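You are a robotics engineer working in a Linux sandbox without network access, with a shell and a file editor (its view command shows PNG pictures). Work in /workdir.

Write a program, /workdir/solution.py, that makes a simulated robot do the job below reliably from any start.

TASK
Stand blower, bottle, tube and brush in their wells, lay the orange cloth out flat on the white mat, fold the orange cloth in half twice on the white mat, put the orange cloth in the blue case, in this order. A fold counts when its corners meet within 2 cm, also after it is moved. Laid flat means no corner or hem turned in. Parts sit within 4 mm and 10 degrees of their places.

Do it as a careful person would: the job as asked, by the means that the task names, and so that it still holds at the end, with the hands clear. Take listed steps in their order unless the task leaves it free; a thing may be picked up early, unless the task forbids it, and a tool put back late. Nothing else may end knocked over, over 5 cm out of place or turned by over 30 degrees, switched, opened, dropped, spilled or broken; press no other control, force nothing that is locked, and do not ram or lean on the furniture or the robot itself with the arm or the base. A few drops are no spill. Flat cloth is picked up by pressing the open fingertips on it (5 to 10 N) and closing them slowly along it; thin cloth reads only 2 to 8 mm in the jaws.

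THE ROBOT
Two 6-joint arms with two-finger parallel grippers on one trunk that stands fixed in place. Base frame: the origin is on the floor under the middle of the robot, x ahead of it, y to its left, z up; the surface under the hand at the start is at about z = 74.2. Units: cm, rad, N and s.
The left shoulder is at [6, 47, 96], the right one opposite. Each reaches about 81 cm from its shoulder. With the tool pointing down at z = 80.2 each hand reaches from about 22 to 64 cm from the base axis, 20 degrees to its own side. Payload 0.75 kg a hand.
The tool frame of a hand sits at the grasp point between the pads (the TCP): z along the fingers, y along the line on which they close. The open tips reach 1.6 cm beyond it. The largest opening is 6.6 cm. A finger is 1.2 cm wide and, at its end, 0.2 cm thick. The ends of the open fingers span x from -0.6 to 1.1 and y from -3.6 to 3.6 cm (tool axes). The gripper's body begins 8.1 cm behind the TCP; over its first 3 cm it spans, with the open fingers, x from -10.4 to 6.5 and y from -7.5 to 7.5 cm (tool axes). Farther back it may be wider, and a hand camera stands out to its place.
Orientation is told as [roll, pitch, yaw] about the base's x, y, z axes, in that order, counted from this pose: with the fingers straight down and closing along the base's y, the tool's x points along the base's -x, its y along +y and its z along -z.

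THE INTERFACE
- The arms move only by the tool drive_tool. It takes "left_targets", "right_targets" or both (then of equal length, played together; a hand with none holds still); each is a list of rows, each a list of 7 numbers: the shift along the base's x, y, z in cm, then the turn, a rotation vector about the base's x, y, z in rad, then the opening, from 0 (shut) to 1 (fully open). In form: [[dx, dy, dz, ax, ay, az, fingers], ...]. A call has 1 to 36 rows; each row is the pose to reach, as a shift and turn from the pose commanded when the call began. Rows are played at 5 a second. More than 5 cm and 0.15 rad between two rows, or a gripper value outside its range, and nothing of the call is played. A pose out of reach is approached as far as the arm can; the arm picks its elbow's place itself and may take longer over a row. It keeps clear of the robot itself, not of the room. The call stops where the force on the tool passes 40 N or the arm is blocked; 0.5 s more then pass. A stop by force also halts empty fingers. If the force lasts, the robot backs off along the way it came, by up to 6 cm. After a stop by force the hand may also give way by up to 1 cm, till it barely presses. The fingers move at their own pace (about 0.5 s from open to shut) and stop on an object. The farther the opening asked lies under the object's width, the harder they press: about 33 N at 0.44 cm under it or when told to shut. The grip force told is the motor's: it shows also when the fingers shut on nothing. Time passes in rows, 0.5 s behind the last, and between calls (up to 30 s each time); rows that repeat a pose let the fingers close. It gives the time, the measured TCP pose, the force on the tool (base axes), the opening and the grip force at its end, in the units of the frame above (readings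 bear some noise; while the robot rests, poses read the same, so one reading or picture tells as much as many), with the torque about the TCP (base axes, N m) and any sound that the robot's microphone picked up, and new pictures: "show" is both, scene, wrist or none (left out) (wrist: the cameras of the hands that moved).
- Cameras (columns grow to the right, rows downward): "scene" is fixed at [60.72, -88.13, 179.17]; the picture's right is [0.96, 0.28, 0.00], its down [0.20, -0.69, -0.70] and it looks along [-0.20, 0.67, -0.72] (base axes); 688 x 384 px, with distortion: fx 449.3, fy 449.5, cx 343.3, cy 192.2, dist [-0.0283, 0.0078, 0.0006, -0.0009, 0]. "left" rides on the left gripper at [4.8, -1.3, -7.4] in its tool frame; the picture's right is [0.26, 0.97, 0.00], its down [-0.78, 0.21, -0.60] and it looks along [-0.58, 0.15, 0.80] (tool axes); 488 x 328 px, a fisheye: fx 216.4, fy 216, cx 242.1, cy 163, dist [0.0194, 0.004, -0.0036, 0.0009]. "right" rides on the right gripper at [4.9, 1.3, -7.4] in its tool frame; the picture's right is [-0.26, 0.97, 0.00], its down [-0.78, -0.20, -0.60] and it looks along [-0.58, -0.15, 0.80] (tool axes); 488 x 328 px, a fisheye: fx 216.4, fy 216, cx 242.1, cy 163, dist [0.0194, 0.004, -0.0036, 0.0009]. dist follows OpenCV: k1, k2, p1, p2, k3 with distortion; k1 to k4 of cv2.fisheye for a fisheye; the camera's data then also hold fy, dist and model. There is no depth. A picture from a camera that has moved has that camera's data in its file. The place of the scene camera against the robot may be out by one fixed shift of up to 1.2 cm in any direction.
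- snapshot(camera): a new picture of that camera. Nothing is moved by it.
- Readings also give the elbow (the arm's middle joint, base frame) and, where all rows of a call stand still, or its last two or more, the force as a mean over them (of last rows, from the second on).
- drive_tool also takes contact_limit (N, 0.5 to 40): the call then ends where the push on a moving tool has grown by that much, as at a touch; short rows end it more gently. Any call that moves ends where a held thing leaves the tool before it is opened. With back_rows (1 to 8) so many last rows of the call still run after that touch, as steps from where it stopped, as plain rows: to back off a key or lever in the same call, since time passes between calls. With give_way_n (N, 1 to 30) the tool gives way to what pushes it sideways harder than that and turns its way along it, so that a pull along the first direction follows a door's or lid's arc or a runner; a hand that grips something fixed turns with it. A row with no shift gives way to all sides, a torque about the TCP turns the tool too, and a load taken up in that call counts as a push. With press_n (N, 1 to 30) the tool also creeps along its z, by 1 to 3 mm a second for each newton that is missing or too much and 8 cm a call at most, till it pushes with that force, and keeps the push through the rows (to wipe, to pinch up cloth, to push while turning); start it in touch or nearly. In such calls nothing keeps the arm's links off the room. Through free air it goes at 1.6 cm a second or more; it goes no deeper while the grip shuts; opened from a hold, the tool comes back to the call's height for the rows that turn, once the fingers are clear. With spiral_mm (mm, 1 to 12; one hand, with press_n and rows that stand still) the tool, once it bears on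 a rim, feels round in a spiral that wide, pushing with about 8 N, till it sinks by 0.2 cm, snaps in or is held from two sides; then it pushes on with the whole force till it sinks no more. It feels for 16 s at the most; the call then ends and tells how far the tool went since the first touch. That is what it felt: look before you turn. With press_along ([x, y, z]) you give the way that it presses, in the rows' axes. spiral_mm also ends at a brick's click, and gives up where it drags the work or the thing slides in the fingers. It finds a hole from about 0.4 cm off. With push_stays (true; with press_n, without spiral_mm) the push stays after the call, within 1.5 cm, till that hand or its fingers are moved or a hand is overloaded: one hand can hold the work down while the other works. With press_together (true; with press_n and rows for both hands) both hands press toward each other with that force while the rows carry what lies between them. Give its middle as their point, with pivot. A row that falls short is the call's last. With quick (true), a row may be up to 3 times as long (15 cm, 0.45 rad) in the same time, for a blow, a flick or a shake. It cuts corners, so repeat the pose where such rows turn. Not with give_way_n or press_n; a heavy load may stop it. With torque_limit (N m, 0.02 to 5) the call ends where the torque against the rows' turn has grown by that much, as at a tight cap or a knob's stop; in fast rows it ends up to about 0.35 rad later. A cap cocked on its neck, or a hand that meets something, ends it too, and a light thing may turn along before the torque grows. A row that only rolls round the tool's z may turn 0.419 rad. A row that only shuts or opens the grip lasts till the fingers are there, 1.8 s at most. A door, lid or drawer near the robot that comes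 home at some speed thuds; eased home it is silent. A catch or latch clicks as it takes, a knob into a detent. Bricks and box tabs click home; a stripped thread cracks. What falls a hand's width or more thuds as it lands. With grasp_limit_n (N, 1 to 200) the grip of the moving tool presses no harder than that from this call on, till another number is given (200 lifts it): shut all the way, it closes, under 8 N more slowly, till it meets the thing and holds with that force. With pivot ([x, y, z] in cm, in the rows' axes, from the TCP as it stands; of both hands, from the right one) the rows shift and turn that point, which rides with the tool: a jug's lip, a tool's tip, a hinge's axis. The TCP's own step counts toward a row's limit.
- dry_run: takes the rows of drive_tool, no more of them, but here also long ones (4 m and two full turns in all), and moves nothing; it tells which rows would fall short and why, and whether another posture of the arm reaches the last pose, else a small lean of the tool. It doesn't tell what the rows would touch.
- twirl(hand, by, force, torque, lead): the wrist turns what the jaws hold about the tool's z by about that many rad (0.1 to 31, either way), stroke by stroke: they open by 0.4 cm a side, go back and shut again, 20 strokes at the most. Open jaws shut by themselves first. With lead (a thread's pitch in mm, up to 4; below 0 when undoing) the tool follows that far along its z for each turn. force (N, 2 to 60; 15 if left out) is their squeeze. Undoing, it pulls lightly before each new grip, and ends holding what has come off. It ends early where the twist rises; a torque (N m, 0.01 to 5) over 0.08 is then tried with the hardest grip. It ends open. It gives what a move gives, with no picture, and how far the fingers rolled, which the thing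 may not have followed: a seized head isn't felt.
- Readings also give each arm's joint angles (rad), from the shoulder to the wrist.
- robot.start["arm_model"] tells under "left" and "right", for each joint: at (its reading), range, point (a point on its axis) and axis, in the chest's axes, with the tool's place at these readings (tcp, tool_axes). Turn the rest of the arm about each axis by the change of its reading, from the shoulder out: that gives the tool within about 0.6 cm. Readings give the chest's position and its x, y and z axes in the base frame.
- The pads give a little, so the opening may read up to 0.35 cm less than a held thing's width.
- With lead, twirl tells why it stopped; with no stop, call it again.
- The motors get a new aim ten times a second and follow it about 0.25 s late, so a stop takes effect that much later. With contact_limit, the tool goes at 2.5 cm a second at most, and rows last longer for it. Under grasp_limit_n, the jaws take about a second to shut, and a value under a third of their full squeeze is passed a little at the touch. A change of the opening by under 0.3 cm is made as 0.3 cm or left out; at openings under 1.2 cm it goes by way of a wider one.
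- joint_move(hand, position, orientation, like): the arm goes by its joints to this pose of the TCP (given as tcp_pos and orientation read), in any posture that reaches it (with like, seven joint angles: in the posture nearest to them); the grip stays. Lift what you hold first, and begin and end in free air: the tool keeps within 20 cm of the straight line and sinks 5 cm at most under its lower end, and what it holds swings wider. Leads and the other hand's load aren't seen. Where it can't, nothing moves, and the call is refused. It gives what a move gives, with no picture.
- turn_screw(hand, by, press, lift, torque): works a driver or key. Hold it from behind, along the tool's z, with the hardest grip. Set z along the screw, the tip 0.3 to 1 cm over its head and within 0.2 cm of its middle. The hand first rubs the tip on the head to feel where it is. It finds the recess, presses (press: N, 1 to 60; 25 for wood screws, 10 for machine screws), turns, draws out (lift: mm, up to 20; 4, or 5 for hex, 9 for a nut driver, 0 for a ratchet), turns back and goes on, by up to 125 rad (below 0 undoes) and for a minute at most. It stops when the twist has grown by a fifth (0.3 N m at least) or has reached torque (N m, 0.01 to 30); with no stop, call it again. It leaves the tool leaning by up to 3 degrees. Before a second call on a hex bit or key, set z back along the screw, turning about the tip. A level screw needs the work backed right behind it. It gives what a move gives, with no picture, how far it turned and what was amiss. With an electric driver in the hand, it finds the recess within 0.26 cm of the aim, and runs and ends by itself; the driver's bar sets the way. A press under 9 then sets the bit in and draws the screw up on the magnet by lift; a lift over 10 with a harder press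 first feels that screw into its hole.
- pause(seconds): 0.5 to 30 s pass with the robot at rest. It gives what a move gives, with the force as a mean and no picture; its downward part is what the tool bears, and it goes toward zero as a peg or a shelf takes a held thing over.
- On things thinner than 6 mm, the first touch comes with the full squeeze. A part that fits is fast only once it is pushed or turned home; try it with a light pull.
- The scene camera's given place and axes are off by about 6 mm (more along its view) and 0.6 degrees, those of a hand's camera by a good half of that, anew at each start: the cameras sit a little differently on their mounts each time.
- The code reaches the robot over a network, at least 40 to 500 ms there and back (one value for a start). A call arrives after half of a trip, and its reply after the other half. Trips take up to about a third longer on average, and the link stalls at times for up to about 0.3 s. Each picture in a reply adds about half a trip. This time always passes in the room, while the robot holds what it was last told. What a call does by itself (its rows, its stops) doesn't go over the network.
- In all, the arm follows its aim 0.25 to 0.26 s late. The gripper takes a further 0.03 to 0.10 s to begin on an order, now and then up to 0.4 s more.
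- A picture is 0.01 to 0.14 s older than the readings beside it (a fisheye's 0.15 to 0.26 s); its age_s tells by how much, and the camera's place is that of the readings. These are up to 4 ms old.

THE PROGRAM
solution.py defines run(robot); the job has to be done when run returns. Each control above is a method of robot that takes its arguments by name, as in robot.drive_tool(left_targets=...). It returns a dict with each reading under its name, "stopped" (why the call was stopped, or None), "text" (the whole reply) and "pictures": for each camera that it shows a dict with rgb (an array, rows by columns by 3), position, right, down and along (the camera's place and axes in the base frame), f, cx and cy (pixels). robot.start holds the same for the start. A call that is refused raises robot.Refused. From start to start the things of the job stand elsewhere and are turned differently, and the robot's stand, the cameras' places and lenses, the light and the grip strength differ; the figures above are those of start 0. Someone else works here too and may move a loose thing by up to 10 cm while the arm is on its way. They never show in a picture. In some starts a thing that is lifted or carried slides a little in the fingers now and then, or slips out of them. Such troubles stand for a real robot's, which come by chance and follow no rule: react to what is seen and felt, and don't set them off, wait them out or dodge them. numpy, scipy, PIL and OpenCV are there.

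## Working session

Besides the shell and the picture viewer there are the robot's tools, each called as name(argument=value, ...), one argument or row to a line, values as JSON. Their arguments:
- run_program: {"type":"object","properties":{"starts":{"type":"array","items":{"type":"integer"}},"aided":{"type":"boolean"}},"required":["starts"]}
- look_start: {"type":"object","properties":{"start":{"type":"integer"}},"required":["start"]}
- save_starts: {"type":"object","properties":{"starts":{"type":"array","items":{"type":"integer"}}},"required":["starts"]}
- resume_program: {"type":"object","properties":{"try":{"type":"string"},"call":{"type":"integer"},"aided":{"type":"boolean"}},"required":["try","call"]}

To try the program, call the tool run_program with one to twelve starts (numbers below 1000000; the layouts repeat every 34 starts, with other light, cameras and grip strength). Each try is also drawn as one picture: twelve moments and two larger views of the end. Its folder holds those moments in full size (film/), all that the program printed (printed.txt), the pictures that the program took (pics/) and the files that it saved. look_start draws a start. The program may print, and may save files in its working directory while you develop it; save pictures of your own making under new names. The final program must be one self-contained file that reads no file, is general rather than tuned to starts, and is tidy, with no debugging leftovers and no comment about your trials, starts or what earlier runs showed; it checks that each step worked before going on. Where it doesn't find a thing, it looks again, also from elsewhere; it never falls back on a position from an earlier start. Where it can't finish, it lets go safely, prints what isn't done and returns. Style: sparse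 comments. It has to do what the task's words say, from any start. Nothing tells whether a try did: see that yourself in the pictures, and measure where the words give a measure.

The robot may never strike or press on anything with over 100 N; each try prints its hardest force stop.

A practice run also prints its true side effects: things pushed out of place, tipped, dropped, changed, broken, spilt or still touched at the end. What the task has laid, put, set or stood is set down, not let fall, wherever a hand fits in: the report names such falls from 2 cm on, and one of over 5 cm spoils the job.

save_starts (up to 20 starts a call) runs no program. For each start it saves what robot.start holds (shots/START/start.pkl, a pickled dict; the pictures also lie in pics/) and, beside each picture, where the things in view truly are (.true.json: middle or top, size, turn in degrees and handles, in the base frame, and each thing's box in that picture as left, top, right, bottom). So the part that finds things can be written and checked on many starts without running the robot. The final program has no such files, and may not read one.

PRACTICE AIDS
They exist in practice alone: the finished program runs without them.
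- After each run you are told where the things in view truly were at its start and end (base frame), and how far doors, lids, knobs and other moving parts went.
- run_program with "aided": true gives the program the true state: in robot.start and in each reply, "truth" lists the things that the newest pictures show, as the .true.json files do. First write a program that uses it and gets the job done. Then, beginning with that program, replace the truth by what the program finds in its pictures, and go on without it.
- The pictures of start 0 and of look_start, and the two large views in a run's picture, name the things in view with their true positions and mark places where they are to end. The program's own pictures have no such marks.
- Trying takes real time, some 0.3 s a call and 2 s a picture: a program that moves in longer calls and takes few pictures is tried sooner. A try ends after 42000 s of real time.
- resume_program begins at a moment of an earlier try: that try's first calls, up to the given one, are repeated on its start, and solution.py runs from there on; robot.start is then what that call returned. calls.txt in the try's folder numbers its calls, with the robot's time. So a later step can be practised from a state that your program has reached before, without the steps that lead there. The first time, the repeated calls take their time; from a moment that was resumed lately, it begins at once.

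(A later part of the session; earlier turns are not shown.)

```bash
cd /workdir && wc -l src/*.py && cat src/a_core.py
```

```text
   654 src/a_core.py
    90 src/b_survey.py
   217 src/c_things.py
   487 src/d_items.py
   129 src/e_outline.py
   413 src/f_cloth.py
   201 src/g_fold.py
    65 src/h_job.py
    15 src/z_run.py
  2271 total
"""Packs a cleaning kit: four items into their wells, then a cloth, spread and folded twice, into the case."""
import contextlib
import copy
import itertools

import cv2
import numpy as np
from scipy import ndimage, optimize
from scipy.spatial.transform import Rotation

TABLE_Z, MAT_Z = 74.0, 74.2
MAT_HALF = 19.5
NEAR_EDGE, FAR_WALL, SIDE_WALL = -23.5, 31.5, 61.5  # the table's bounds, from the middle of the mat
STAND_X, STAND_Z = 18.0, 83.4  # the front edge of the plate that carries the arms
UP = np.array([0.0, 0.0, 1.0])
TOOL_DOWN = np.diag([-1.0, 1.0, -1.0])
JOINTS = [0, 1, 3, 4, 5, 6]
FULL_OPEN = 6.6
HAND_LENGTH, EASY_REACH = 21.6, 57.5
TIP = np.array([0.26, 0.0, 1.6])


class Trouble(Exception):
    """A step that cannot be done."""


class OutOfReach(Trouble):
    pass


# ---------------------------------------------------------------- geometry

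def rot(vector):
    return cv2.Rodrigues(np.asarray(vector, float))[0]


def rotvec(matrix):
    return Rotation.from_matrix(matrix).as_rotvec()


def orthonormal(matrix):
    u, _, v = np.linalg.svd(np.asarray(matrix, float))
    return u @ v


def norm(v):
    return np.linalg.norm(v, axis=-1)


def unit(v):
    v = np.asarray(v, float)
    return v / (norm(v)[..., None] + 1e-12)


def at_height(xy, z):
    xy = np.asarray(xy, float)
    return np.concatenate([xy[..., :2], np.broadcast_to(z, xy.shape[:-1])[..., None]], -1)


def heading(angle):
    return np.array([np.cos(angle), np.sin(angle), 0.0])


def bearing(v):
    return np.arctan2(v[1], v[0])


def cross(a, b):
    return a[..., 0] * b[..., 1] - a[..., 1] * b[..., 0]


def wrap(angle, period=2 * np.pi):
    return (angle + period / 2) % period - period / 2


def attitude(yaw, tilt=0.0, roll=0.0):
    """Fingers down, swung by tilt towards the bearing yaw, then rolled about their own axis."""
    return rot(UP * yaw) @ rot([0, -tilt, 0]) @ rot(UP * roll) @ TOOL_DOWN


def sample(image, uv):
    uv = np.asarray(uv, np.float32)
    flat = uv.reshape(-1, 1, 2) if uv.ndim != 3 else uv
    out = cv2.remap(image, flat, None, cv2.INTER_LINEAR, borderValue=(np.nan,) * 4)
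    return out.reshape(uv.shape[:-1] + image.shape[2:])


def peak(profile, score=None):
    """Sub-sample place and height of each row's maximum."""
    score = np.nan_to_num(profile if score is None else score)
    rows = np.arange(len(profile))
    j = np.clip(score.argmax(1), 1, profile.shape[1] - 2)
    a, b, c = (np.nan_to_num(profile[rows, j + k]) for k in (-1, 0, 1))
    shift = np.clip(0.5 * (a - c) / np.minimum(a - 2 * b + c, -1e-6), -1, 1)
    return j + shift, np.where((b >= a) & (b >= c), score[rows, j], 0)


# ---------------------------------------------------------------- cameras

BLACK, WHITE, GREEN, TEAL, YELLOW, ORANGE, RED, BLUE = range(8)
# each colour as it is lit plainly, with a sheen, and in shade
PALETTE = np.array([[(32, 32, 32)] * 3, [(130, 130, 130)] * 3, [(82, 116, 95), (82, 116, 95), (40, 58, 46)],
                    [(35, 105, 102), (110, 152, 150), (32, 58, 56)], [(137, 115, 29), (190, 172, 100), (70, 58, 18)],
                    [(165, 88, 38), (190, 125, 85), (80, 42, 18)], [(100, 38, 32), (150, 90, 84), (55, 24, 21)],
                    [(70, 105, 155), (110, 135, 170), (25, 45, 75)]], np.float32)


def tint(rgb):
    level = rgb.mean(-1, keepdims=True)
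    return np.concatenate([(rgb - level) / (3 * level + 12), 0.08 * np.log(np.clip(level, 32, 130))], -1)


def likeness(rgb):
    """How much each pixel is of each colour of the palette."""
    tints = tint(PALETTE).reshape(-1, 4)
    score = (tint(rgb) @ tints.T - 0.5 * norm(tints) ** 2) / 0.03**2
    score = np.exp(score.reshape(rgb.shape[:-1] + PALETTE.shape[:2]).max(-1) - score.max(-1, keepdims=True))
    return score / score.sum(-1, keepdims=True)


class View:
    """A picture with the pose of its camera."""

    def __init__(self, picture):
        self.rgb = picture["rgb"]
        self.p = np.array(picture["position"], float)
        self.R = orthonormal(np.array([picture["right"], picture["down"], picture["along"]]).T)
        self.f = np.array([picture["f"], picture.get("fy", picture["f"])])
        self.c = np.array([picture["cx"], picture["cy"]])
        self.dist = np.r_[picture.get("dist", []), np.zeros(5)]
        self.fisheye = picture.get("model") == "fisheye"
        self.white = np.ones(3)
        self.hidden = None

    def placed(self, p, R):
        view = copy.copy(self)
        view.p, view.R = p, R
        return view

    def project(self, points):
        X = (np.asarray(points, float) - self.p) @ self.R
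        k = self.dist
        if self.fisheye:
            r = np.hypot(X[..., 0], X[..., 1]) + 1e-9
            t = np.minimum(np.arctan2(r, X[..., 2]), 1.6)
            bent = t * (1 + t**2 * (k[0] + t**2 * (k[1] + t**2 * (k[2] + t**2 * k[3]))))
            return X[..., :2] * (bent / r)[..., None] * self.f + self.c
        depth = np.maximum(X[..., 2], 1.0)
        x, y = np.clip(X[..., 0] / depth, -2, 2), np.clip(X[..., 1] / depth, -2, 2)
        r2 = x * x + y * y
        s = 1 + r2 * (k[0] + r2 * (k[1] + r2 * k[4]))
        return np.stack([x * s + 2 * k[2] * x * y + k[3] * (r2 + 2 * x * x),
                         y * s + k[2] * (r2 + 2 * y * y) + 2 * k[3] * x * y], -1) * self.f + self.c

    def rays(self, uv):
        m = (np.asarray(uv, float) - self.c) / self.f
        k = self.dist
        if self.fisheye:
            t = r = norm(m) + 1e-9
            for _ in range(5):
                t = r / (1 + t**2 * (k[0] + t**2 * (k[1] + t**2 * (k[2] + t**2 * k[3]))))
            return np.concatenate([m * (np.sin(t) / r)[..., None], np.cos(t)[..., None]], -1) @ self.R.T
        x, y = m[..., 0], m[..., 1]
        for _ in range(5):
            r2 = x * x + y * y
            s = 1 + r2 * (k[0] + r2 * (k[1] + r2 * k[4]))
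            x, y = ((m[..., 0] - 2 * k[2] * x * y - k[3] * (r2 + 2 * x * x)) / s,
                    (m[..., 1] - k[2] * (r2 + 2 * y * y) - 2 * k[3] * x * y) / s)
        return unit(np.stack([x, y, np.ones_like(x)], -1)) @ self.R.T

    def on_plane(self, uv, z):
        ray = self.rays(uv)
        return self.p + ray * ((z - self.p[2]) / np.minimum(ray[..., 2], -1e-3))[..., None]

    def colours(self, blur=0.7):
        rgb = cv2.GaussianBlur(self.rgb.astype(np.float32), (0, 0), blur) / self.white.astype(np.float32)
        if self.hidden is not None:
            rgb[self.hidden] = np.nan
        return rgb

    def across(self, points, tangents, reach):
        """Pixel strips that cross an outline from its left to its right."""
        uv = self.project(points)
        t = unit(self.project(points + 0.02 * unit(tangents)) - uv)
        normal = np.c_[-t[:, 1], t[:, 0]]
        steps = np.arange(-reach, reach + 0.1, 0.5)
        return uv, normal, steps, uv[:, None] + normal[:, None] * steps[None, :, None]

    def edges(self, points, outward, colours, reach):
        """Looks near these points for where their colours end; gives which were found, the pixels and normals."""
        uv, normal, steps, strips = self.across(points, np.cross(outward, points - self.p), reach + 4)
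        rgb = sample(self.colours(0.5), strips)
        change = norm(rgb[:, 10:-6] - rgb[:, 6:-10])
        ends = (change > 7) & (change >= ndimage.maximum_filter1d(change, 3))
        if colours is not None:
            inner, outer = rgb[:, 4:-12] + 4, rgb[:, 12:-4] + 4
            brighter = np.log(inner.mean(-1) / outer.mean(-1)) * np.where(colours == BLACK, -1, 1)[:, None]
            richer = ((tint(inner) - tint(outer))[..., :3] * unit(tint(PALETTE[colours, :1])[..., :3])).sum(-1)
            ends &= np.where(colours[:, None] <= WHITE, brighter > 0.12, richer > 0.02)
        j, height = peak(change, np.where(ends, np.sqrt(change) * (1 - 0.05 * np.abs(steps[8:-8])), 0))
        return height > 0, uv + normal * (steps[8] + 0.5 * j)[:, None], normal


def greenness(rgb):
    return (rgb[..., 1] - rgb[..., 0]) / (rgb.sum(-1) + 20)


class Grid:
    """A top view of a level plane; rows run along x and columns along y."""

    def __init__(self, centre, half, step):
        half = np.broadcast_to(half, 2)
        self.step = step
        self.origin = np.asarray(centre[:2], float) - half
        self.shape = tuple(int(round(2 * h / step)) + 1 for h in half)
        self.xy = self.origin + step * np.stack(np.indices(self.shape), -1)

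    def draw(self, view, image, z):
        return sample(image, view.project(at_height(self.xy, z)))

    def cell(self, xy):
        return (np.asarray(xy)[..., :2] - self.origin) / self.step


# ---------------------------------------------------------------- the mat as a landmark

class Mat:
    def __init__(self, centre, yaw):
        self.centre, self.yaw = at_height(centre, MAT_Z), yaw
        self.R = rot(UP * yaw)
        along = np.arange(-17, 17.1)
        sides = [heading(yaw + k * np.pi / 2) for k in range(4)]
        self.edge = np.vstack([self.centre + MAT_HALF * n + np.outer(along, np.cross(n, UP)) for n in sides])
        self.tangent = np.repeat([np.cross(n, UP) for n in sides], len(along), 0)

    def point(self, x, y, z=0.0):
        return self.centre + self.R @ np.array([x, y, z], float)

    def local(self, points):
        return (at_height(points, MAT_Z) - self.centre) @ self.R[:, :2]

    def ground(self, points):
        return np.where(np.abs(self.local(points)).max(-1) < MAT_HALF, MAT_Z, TABLE_Z)

    def on_table(self, points, margin=0.0):
        x, y = np.moveaxis(self.local(points), -1, 0)
        return (x > NEAR_EDGE + margin) & (x < FAR_WALL - margin) & (np.abs(y) < SIDE_WALL - margin)

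    @classmethod
    def find(cls, views):
        """The best match of a white square in a green surround, or None."""
        grid = Grid((48, 0), (50, 60), 0.5)
        evidence = np.zeros((2,) + grid.shape, np.float32)
        for view in views:
            top = np.nan_to_num(grid.draw(view, view.colours(), MAT_Z))
            green = (greenness(top) > 0.075) & (top[..., 1] > top[..., 2])
            white = ~green & (top.min(-1) > 0.7 * top.max(-1)) & (top.min(-1) > 0.62 * np.percentile(top.min(-1), 95))
            evidence += np.array([white, green]) * (1.0 if view.fisheye else 2.0)
        offsets = Grid((0, 0), 30, 0.5).xy
        best = (0.0, None, None)
        for yaw in np.radians(np.arange(-44, 46, 2)):
            reach = np.abs(offsets @ rot(UP * yaw)[:2, :2]).max(-1)
            inner = ((reach > MAT_HALF - 4) & (reach < MAT_HALF)).astype(np.float32)
            outer = ((reach > MAT_HALF) & (reach < MAT_HALF + 3)).astype(np.float32)
            sums = [cv2.filter2D(evidence[0] - evidence[1], -1, k / k.sum(), borderType=cv2.BORDER_CONSTANT)
                    for k in (inner, -outer)]
            score = np.minimum(sums[0], -sums[1]) + 0.5 * (sums[0] - sums[1])
            i = np.unravel_index(score.argmax(), score.shape)
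            if score[i] > best[0]:
                best = (score[i], grid.xy[i], yaw)
        return cls(best[1], best[2]) if best[0] > 0.5 else None

    def edges_in(self, view, reach):
        """Edge points of the mat, the pixels where they show, and the edge normals there."""
        uv, normal, steps, strips = view.across(self.edge, self.tangent, reach + 4)
        rgb = sample(view.colours(), strips)
        red, green = rgb[..., 0], greenness(rgb)
        fits = ((green[:, :-12] - green[:, 12:] > 0.05) & (green[:, :-12] > 0.07) & (np.abs(green[:, 12:]) < 0.07)
                & (red[:, 12:] > 1.5 * red[:, :-12]) & (red[:, :-12] > 15) & (rgb[:, :-12, 1] > rgb[:, :-12, 2]))
        rise = red[:, 8:-4] - red[:, 4:-8]
        j, height = peak(rise, np.where(fits, rise, 0))
        found = height > 8
        return self.edge[found], (uv + normal * (steps[6] + 0.5 * j)[:, None])[found], normal[found]

    def white_in(self, view):
        inside = self.centre + 0.85 * (self.edge - self.centre)
        rgb = sample(view.rgb.astype(np.float32), view.project(inside))
        rgb = rgb[(rgb.min(-1) > 70) & (rgb.min(-1) > 0.7 * rgb.max(-1)) & (rgb.max(-1) < 250)]
        return rgb / rgb.mean(-1, keepdims=True)


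def finger_outline():
    """Points and tangents on the outline of the open fingertips, in tool axes."""
    runs = (([-0.22, 3.33, 1.59], [0.74, 3.33, 1.59], np.linspace(0.25, 0.75, 6), -1),
            ([-0.22, 3.33, 1.59], [-0.574, 3.425, 0.59], np.linspace(0.3, 3, 10), 1),
            ([0.74, 3.586, 1.59], [0.947, 4.005, 0.59], np.linspace(0.3, 2.5, 10), -1))
    points, tangents = [], []
    for side in (-1, 1):
        for a, b, steps, sense in runs:
            a, b = np.multiply(a, [1, side, 1]), np.multiply(b, [1, side, 1])
            points += [a + (b - a) * t for t in steps]
            tangents += [(b - a) * sense * side] * len(steps)
    return np.array(points), np.array(tangents)


# ---------------------------------------------------------------- one arm

class Arm:
    """Kinematics, calibration and motion of one arm. Poses are true TCP poses unless named nominal."""

    # joint zeros, base shift, base tilt, link lengths, camera shift, camera turn, tool shift
    PRIOR = np.r_[0.04, 0.015, 0.015, [0.04] * 3, 2.0, 2.0, 0.6, [0.01] * 2, [0.2] * 2, [0.5] * 3, [0.006] * 3, [0.05] * 3]
    FRICTION = np.array([2.0, 19.5, 5.5, 2.0, 3.5, 1.0]) / 1000

    def __init__(self, rig, name):
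        self.rig, self.name = rig, name
        self.side = 1 if name == "left" else -1
        start = rig.reading
        model = start["arm_model"][name]
        chest, axes = np.array(start["chest position"]), orthonormal(np.array(start["chest axes"]).T)
        self.q0 = np.array(model["at"])[JOINTS]
        self.limits = np.array(model["range"])[JOINTS]
        self.points = chest + np.array(model["point"])[JOINTS] @ axes.T
        self.axes = unit(np.array(model["axis"])[JOINTS]) @ axes.T
        self.p0, self.R0 = chest + axes @ model["tcp"], axes @ orthonormal(np.array(model["tool_axes"]).T)
        self.shoulder = self.points[1]
        self.errors = np.zeros(len(self.PRIOR))
        self.play = np.zeros(6)
        self.grip = 1.0
        self.white = np.ones(3)
        self.hidden = None
        self.mount = None
        self.sightings = []
        self.finger_edges = None

    # -- model

    @property
    def q(self):
        return np.array(self.rig.reading[self.name + "_joint angles"])[JOINTS]

    @property
    def opening(self):
        return self.rig.reading[self.name + "_opening"]

    @property
    def pose(self):
        return self.forward(self.q)[:2]

    @property
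    def tip(self):
        p, R = self.pose
        return p + R @ TIP

    @property
    def closing(self):
        return bearing(self.pose[1][:, 1])

    @property
    def slope(self):
        return self.pose[1][2, 1]

    @property
< truncated lines 375-385 >
... (2, 3):
                t = t + R @ unit(self.points[i] - self.points[i - 1]) * e[9 + i]
            points[i], axes[i] = R @ self.points[i] + t, R @ self.axes[i]
            R = R @ rot(self.axes[i] * (q[i] + e[i] - self.q0[i]))
            t = points[i] - R @ self.points[i]
        return R @ (self.p0 + self.R0 @ e[19:22]) + t, R @ self.R0, points, axes

    def nominal(self, q):
        return self.forward(q, np.zeros_like(self.errors))[:2]

    def inverse(self, p, R, q=None, slack=False):
        """Joint readings for a pose, well inside the joints' ranges, or None; with slack, near enough will do."""
        if q is None:
            yaw = bearing(p - 20 * R[:, 2] - self.shoulder)
            roll = rotvec(attitude(yaw).T @ R)[2]
            q = np.array([-self.side * yaw, 0.3, 1.3, 0, 1.2, roll * np.sign(self.axes[5] @ self.R0[:, 2])])
        low, high = self.limits[:, 0] + 0.08, self.limits[:, 1] - 0.08
        low[2] = 0.3 if slack else 0.45
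        for _ in range(25):
            now, turn, points, axes = self.forward(q)
            miss = np.r_[p - now, 20 * rotvec(R @ turn.T)]
            if np.abs(miss).max() < 0.005:
                return q
            J = np.vstack([np.cross(axes, now - points).T, 20 * axes.T])
            step = np.linalg.solve(J.T @ J + 0.05 * np.eye(6), J.T @ miss)
            q = np.clip(q + step * min(1, 0.5 / np.abs(step).max()), low, high)
        return q if slack and np.abs(miss).max() < 1.5 else None

    def leaning(self, tip, closing, leans):
        """The first of these leans (level vectors, rad) that leaves the arm an easy reach, else the best."""
        tilts = norm(leans)[:, None]
        along = unit(leans) * np.sin(tilts) - UP * np.cos(tilts)
        wrist = tip - HAND_LENGTH * along - self.shoulder - self.errors[6:9]
        reach = norm(wrist) + 0.25 * np.maximum(0.0, -wrist[:, 2])
        best = np.argmin(np.maximum(reach, EASY_REACH))
        z = along[best]
        y = unit(np.cross(z, heading(closing + np.pi / 2)))
        R = np.array([np.cross(y, z), y, z]).T
        return (tip - R @ TIP, R), reach[best]

    def hand(self, tip, closing, lean=np.zeros(3)):
        """A pose with the fingertips at tip and tool y along the bearing closing, leaning out as far as the reach needs."""
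        outward = heading(bearing(tip - self.shoulder))
        return self.leaning(tip, closing, lean + np.outer(np.linspace(0, 1.3, 200), outward))[0]

    def radial_hand(self, tip):
        return self.hand(tip, bearing(tip - self.shoulder) + np.pi / 2)

    def level_hand(self, tip, closing, lean=np.zeros(3)):
        """As hand, but with both fingertips at one height; None where no such pose reaches."""
        across = heading(closing + np.pi / 2)
        outward = across * np.sign(across @ (tip - self.shoulder))
        pose, reach = self.leaning(tip, closing, np.outer(np.arange(lean @ outward, 0.76, 0.02), outward))
        return pose if reach < EASY_REACH + 0.8 else None

    def reach(self, pose):
        """How far the wrist lies from the shoulder."""
        p, R = pose
        return norm(p + R @ TIP - HAND_LENGTH * R[:, 2] - self.shoulder - self.errors[6:9])

    def reaches(self, *poses):
        """Whether these poses keep the elbow and the wrist bent."""
        return all(self.reach(pose) < EASY_REACH + 0.8 and (q := self.inverse(*pose)) is not None and q[4] > 0.17 for pose in poses)

    def camera(self, p, R, errors=None):
        e = self.errors if errors is None else errors
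        return p + R @ (self.mount[0] + e[13:16]), R @ rot(e[16:19]) @ self.mount[1]

    def view(self, reading):
        view = View(reading["pictures"][self.name])
        view.q = np.array(reading[self.name + "_joint angles"])[JOINTS]
        view.opening = reading[self.name + "_opening"]
        view.white = self.white
        p, R = self.nominal(view.q)
        if self.mount is None:
            self.mount = R.T @ (view.p - p), R.T @ view.R
        view.hidden = self.hidden if view.opening > FULL_OPEN - 0.3 else None
        # the camera's given place is finer than the joint readings
        _, _, points, axes = self.forward(view.q, np.zeros_like(self.errors))
        J = np.vstack([np.cross(axes, view.p - points).T, 20 * axes.T])
        miss = np.r_[view.p - p - R @ self.mount[0], 20 * rotvec(view.R @ (R @ self.mount[1]).T)]
        view.q = view.q + np.linalg.solve(J.T @ J + 25 * np.eye(6), J.T @ miss)
        return self.corrected(view)

    def corrected(self, view, errors=None):
        tool = self.forward(view.q, errors)[:2]
        view = view.placed(*self.camera(*tool, errors))
        view.tool = tool
        return view

    # -- calibration

    def fit(self, scale):
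        def misses(e):
            parts = [e / self.PRIOR * scale]
            for view, (points, pixels, normal) in self.sightings:
                parts.append(0.5 * ((self.corrected(view, e).project(points) - pixels) * normal).sum(1))
            if self.finger_edges:
                view, points, pixels, normal = self.finger_edges
                seen = view.placed(*self.camera(np.zeros(3), np.eye(3), e)).project(points)
                parts.append(0.7 * ((seen - pixels) * normal).sum(1))
            return np.concatenate(parts)

        for _ in range(3):
            r = misses(self.errors)
            J = np.array([misses(self.errors + d) - r for d in np.diag(self.PRIOR * 0.01)]).T / 0.01
            weight = 1 / (1 + (r / scale) ** 2)
            weight[:len(self.PRIOR)] = 1
            self.errors = self.errors - self.PRIOR * np.linalg.solve(J.T * weight @ J, J.T * weight @ r)
        return np.median(np.abs(r[len(self.PRIOR):])) * 2

    def calibrate(self, views, mat):
        """Fits the arm's errors to the mat's edges and the outline of the fingers; gives the miss in pixels."""
        backdrop = np.percentile([view.rgb.mean(-1) for view in views], 80, axis=0).astype(np.float32)
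        backdrop = cv2.GaussianBlur(backdrop, (0, 0), 0.7)
        outline, tangents = finger_outline()
        for reach in (45, 25, 12, 5, 3):
            self.sightings = [(view, mat.edges_in(self.corrected(view), reach)) for view in views]
            if reach < 30:
                in_hand = views[0].placed(*self.camera(np.zeros(3), np.eye(3)))
                uv, normal, steps, strips = in_hand.across(outline, tangents, reach + 1)
                grey = sample(backdrop, strips)
                j, height = peak(grey[:, 4:] - grey[:, :-4])
                found = height > 8
                pixels = uv + normal * (steps[2] + 0.5 * j)[:, None]
                self.finger_edges = views[0], outline[found], pixels[found], normal[found]
            miss = self.fit(reach / 10)
        blobs = ndimage.label(backdrop < 0.4 * np.percentile(backdrop, 90))[0]
        rim = np.r_[blobs[-1], blobs[:, 0], blobs[:, -1]]
        self.hidden = ndimage.binary_dilation(ndimage.binary_fill_holes(np.isin(blobs, rim[rim > 0])), iterations=3)
        whites = np.vstack([mat.white_in(self.corrected(view)) for view in views])
        if len(whites) > 20:
            self.white = np.median(whites, 0)
        return miss if sum(len(s[1][0]) for s in self.sightings) > 150 else np.inf

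    # -- motion

    def lead(self, q, play):
        """How far the joints must be told past q to get there against sag and friction."""
        _, _, points, _ = self.forward(q)
        arm = norm((0.45 * points[2] + 0.55 * points[5] - self.shoulder)[:2])
        return q + self.FRICTION * play - np.array([0, 0.0006 * arm, 0, 0, 0, 0])

    def sweep(self, start, end, shares):
        """Poses on the way between two, swung about the shoulder and with the wrist kept off its stop."""
        ends = []
        for p, R in (start, end):
            yaw = bearing(p - self.shoulder)
            R = rot(-UP * yaw) @ R
            lean = unit(np.cross(R[:, 2], UP)) * np.arccos(np.clip(-R[2, 2], -1, 1))
            ends.append(np.r_[yaw, norm((p - self.shoulder)[:2]), p[2], lean, rotvec(rot(-lean) @ R @ TOOL_DOWN)[2]])
        change = ends[1] - ends[0]
        if abs(wrap(change[-1])) < 0.6:
            change[-1] = wrap(change[-1])
        return [(at_height(self.shoulder + x[1] * heading(x[0]), x[2]), rot(UP * x[0]) @ rot(x[3:6]) @ attitude(x[6]))
                for x in ends[0] + np.outer(shares, change)]

    def passes(self, start, end):
        return self.reaches(*self.sweep(start, end, np.linspace(0.1, 0.9, 9)))

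    def rows(self, poses, grips, pace=1):
        """Rows of drive_tool that take the true tool through these poses, with the joints and their play at the end."""
        q, play = self.q, self.play
        p0, R0 = self.nominal(self.lead(q, play))
        rows, last = [], np.zeros(6)
        for (p, R), grip in zip(poses, grips):
            ahead = self.inverse(p, R, q, slack=True)
            if ahead is None:
                raise OutOfReach(f"the {self.name} hand cannot reach {np.round(p)}")
            play = np.clip(play + (ahead - q) / np.maximum(0.15 * self.FRICTION, 0.001), -1, 1)
            q = ahead
            p, R = self.nominal(self.lead(q, play))
            step = np.r_[p - p0, rotvec(R @ R0.T)] - last
            last = last + step / max(1, norm(step[:3]) / (4.9 * pace), norm(step[3:]) / (0.145 * pace))
            rows.append([*map(float, last), float(grip)])
        return rows, q, play


class Rig:
    """The robot: both arms, their cameras and the scene camera."""

    def __init__(self, robot):
        self.robot = robot
        self.reading = robot.start
        self.left, self.right = Arm(self, "left"), Arm(self, "right")
        self.arms = self.left, self.right
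        self.scene_pose = None
        self.scene_white = np.ones(3)

    def call(self, tool, **arguments):
        try:
            reply = getattr(self.robot, tool)(**arguments)
        except self.robot.Refused as refusal:
            raise Trouble(f"{tool} was refused: {refusal}") from refusal
        self.reading = {**self.reading, **reply}
        return reply

    def look(self, arm):
        return arm.view({**self.reading, **self.call("snapshot", camera=arm.name)})

    def scene(self, reply=None):
        view = View((reply or self.call("snapshot", camera="scene"))["pictures"]["scene"])
        view.white = self.scene_white
        return view.placed(*self.scene_pose) if self.scene_pose else view

    def follow(self, paths, grips=None, rest=1, **options):
        """Plays equally long lists of poses, one for each arm; gives the reason for a stop, if any."""
        grips = grips or {}
        paths = {arm: list(path) + [path[-1]] * rest for arm, path in paths.items()}
        count = len(next(iter(paths.values())))
        openings = {arm: np.r_[np.linspace(arm.grip, grips.get(arm, arm.grip), count - rest + 1)[1:],
                               [grips.get(arm, arm.grip)] * rest] for arm in paths}
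        for arm, path in paths.items():
            if count > 36:
                arm.rows(path, openings[arm])
        for part in np.array_split(np.arange(count), -(-count // 36)):
            before = {arm: arm.q for arm in paths}
            plans = {arm: arm.rows([path[i] for i in part], openings[arm][part], 3 if options.get("quick") else 1)
                     for arm, path in paths.items()}
            reply = self.call("drive_tool", **{arm.name + "_targets": plan[0] for arm, plan in plans.items()}, **options)
            for arm, (_, q, play) in plans.items():
                # a joint that has not moved has only taken up play
                taken_up = np.clip(play + (q - arm.q) / arm.FRICTION, -1, 1)
                arm.play = play if reply["stopped"] else np.where(np.abs(arm.q - before[arm]) > 0.005, play, taken_up)
                arm.grip = openings[arm][part[-1]]
            if reply["stopped"]:
                return reply["stopped"]
        return None

    def move(self, routes, grips=None, step=2.5, rest=1, **options):
        """Sweeps each arm through its list of poses, all in step."""
        def rows_for(arm, leg):
            poses = arm.sweep(*routes[arm][leg:leg + 2], np.linspace(0, 1, 7))
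            return 6 * max(max(norm(b[0] - a[0]) / step, norm(rotvec(b[1] @ a[1].T)) / min(0.1, 0.06 * step))
                           for a, b in zip(poses, poses[1:]))

        routes = {arm: [arm.pose] + list(route) for arm, route in routes.items()}
        paths = {arm: [] for arm in routes}
        for leg in range(len(next(iter(routes.values()))) - 1):
            shares = np.linspace(0, 1, int(max(rows_for(arm, leg) for arm in routes)) + 2)[1:]
            for arm, route in routes.items():
                paths[arm] += arm.sweep(*route[leg:leg + 2], shares)
        return self.follow(paths, grips, rest, **options)

    def trace(self, routes, grips=None, step=2.0, rest=1, leans=None, **options):
        """Moves the fingertips through lists of (point, bearing of closing), all in step."""
        nodes, leans = {}, {**dict.fromkeys(routes, np.zeros(3)), **(leans or {})}
        for arm, route in routes.items():
            closing = route[0][1] + wrap(arm.closing - route[0][1])
            nodes[arm] = np.array([[*arm.tip, closing]] + [[*point, angle] for point, angle in route])
        misfit = {arm: rotvec(arm.pose[1] @ arm.hand(n[0, :3], n[0, 3], leans[arm])[1].T) for arm, n in nodes.items()}
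        rows = np.max([np.maximum(norm(np.diff(n[:, :3], axis=0)) / step, np.abs(np.diff(n[:, 3])) / 0.09)
                       for n in nodes.values()], axis=0)
        rows[0] = max(rows[0], max(norm(m) for m in misfit.values()) / 0.08, 1)
        marks = np.r_[0, np.cumsum(rows)]
        times = np.linspace(0, marks[-1], int(marks[-1]) + 2)[1:]
        paths = {arm: [] for arm in routes}
        for arm, n in nodes.items():
            for time in times:
                node = np.array([np.interp(time, marks, column) for column in n.T])
                R = rot(misfit[arm] * max(0, 1 - time / marks[1])) @ arm.hand(node[:3], node[3], leans[arm])[1]
                paths[arm].append((node[:3] - R @ TIP, R))
        return self.follow(paths, grips, rest, **options)

    def go(self, arm, *poses, grip=None, **options):
        return self.move({arm: poses}, None if grip is None else {arm: grip}, **options)

    def lower(self, arm, pose, heights, **options):
        """Comes down towards a pose in stages, each of which corrects what friction left of the last."""
        for height in heights:
            if self.go(arm, (pose[0] + height * UP, pose[1]), step=0.8, **options):
                return False
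        return True

    def fingers(self, grips, rows=2, **options):
        """Sets the openings and leaves the arms as they are."""
        targets = {arm.name + "_targets": [[0.0] * 6 + [float(g)] for g in np.r_[np.linspace(arm.grip, grip, rows + 1)[1:], grip]]
                   for arm, grip in grips.items()}
        for arm, grip in grips.items():
            arm.grip = grip
        return self.call("drive_tool", **targets, **options)
```

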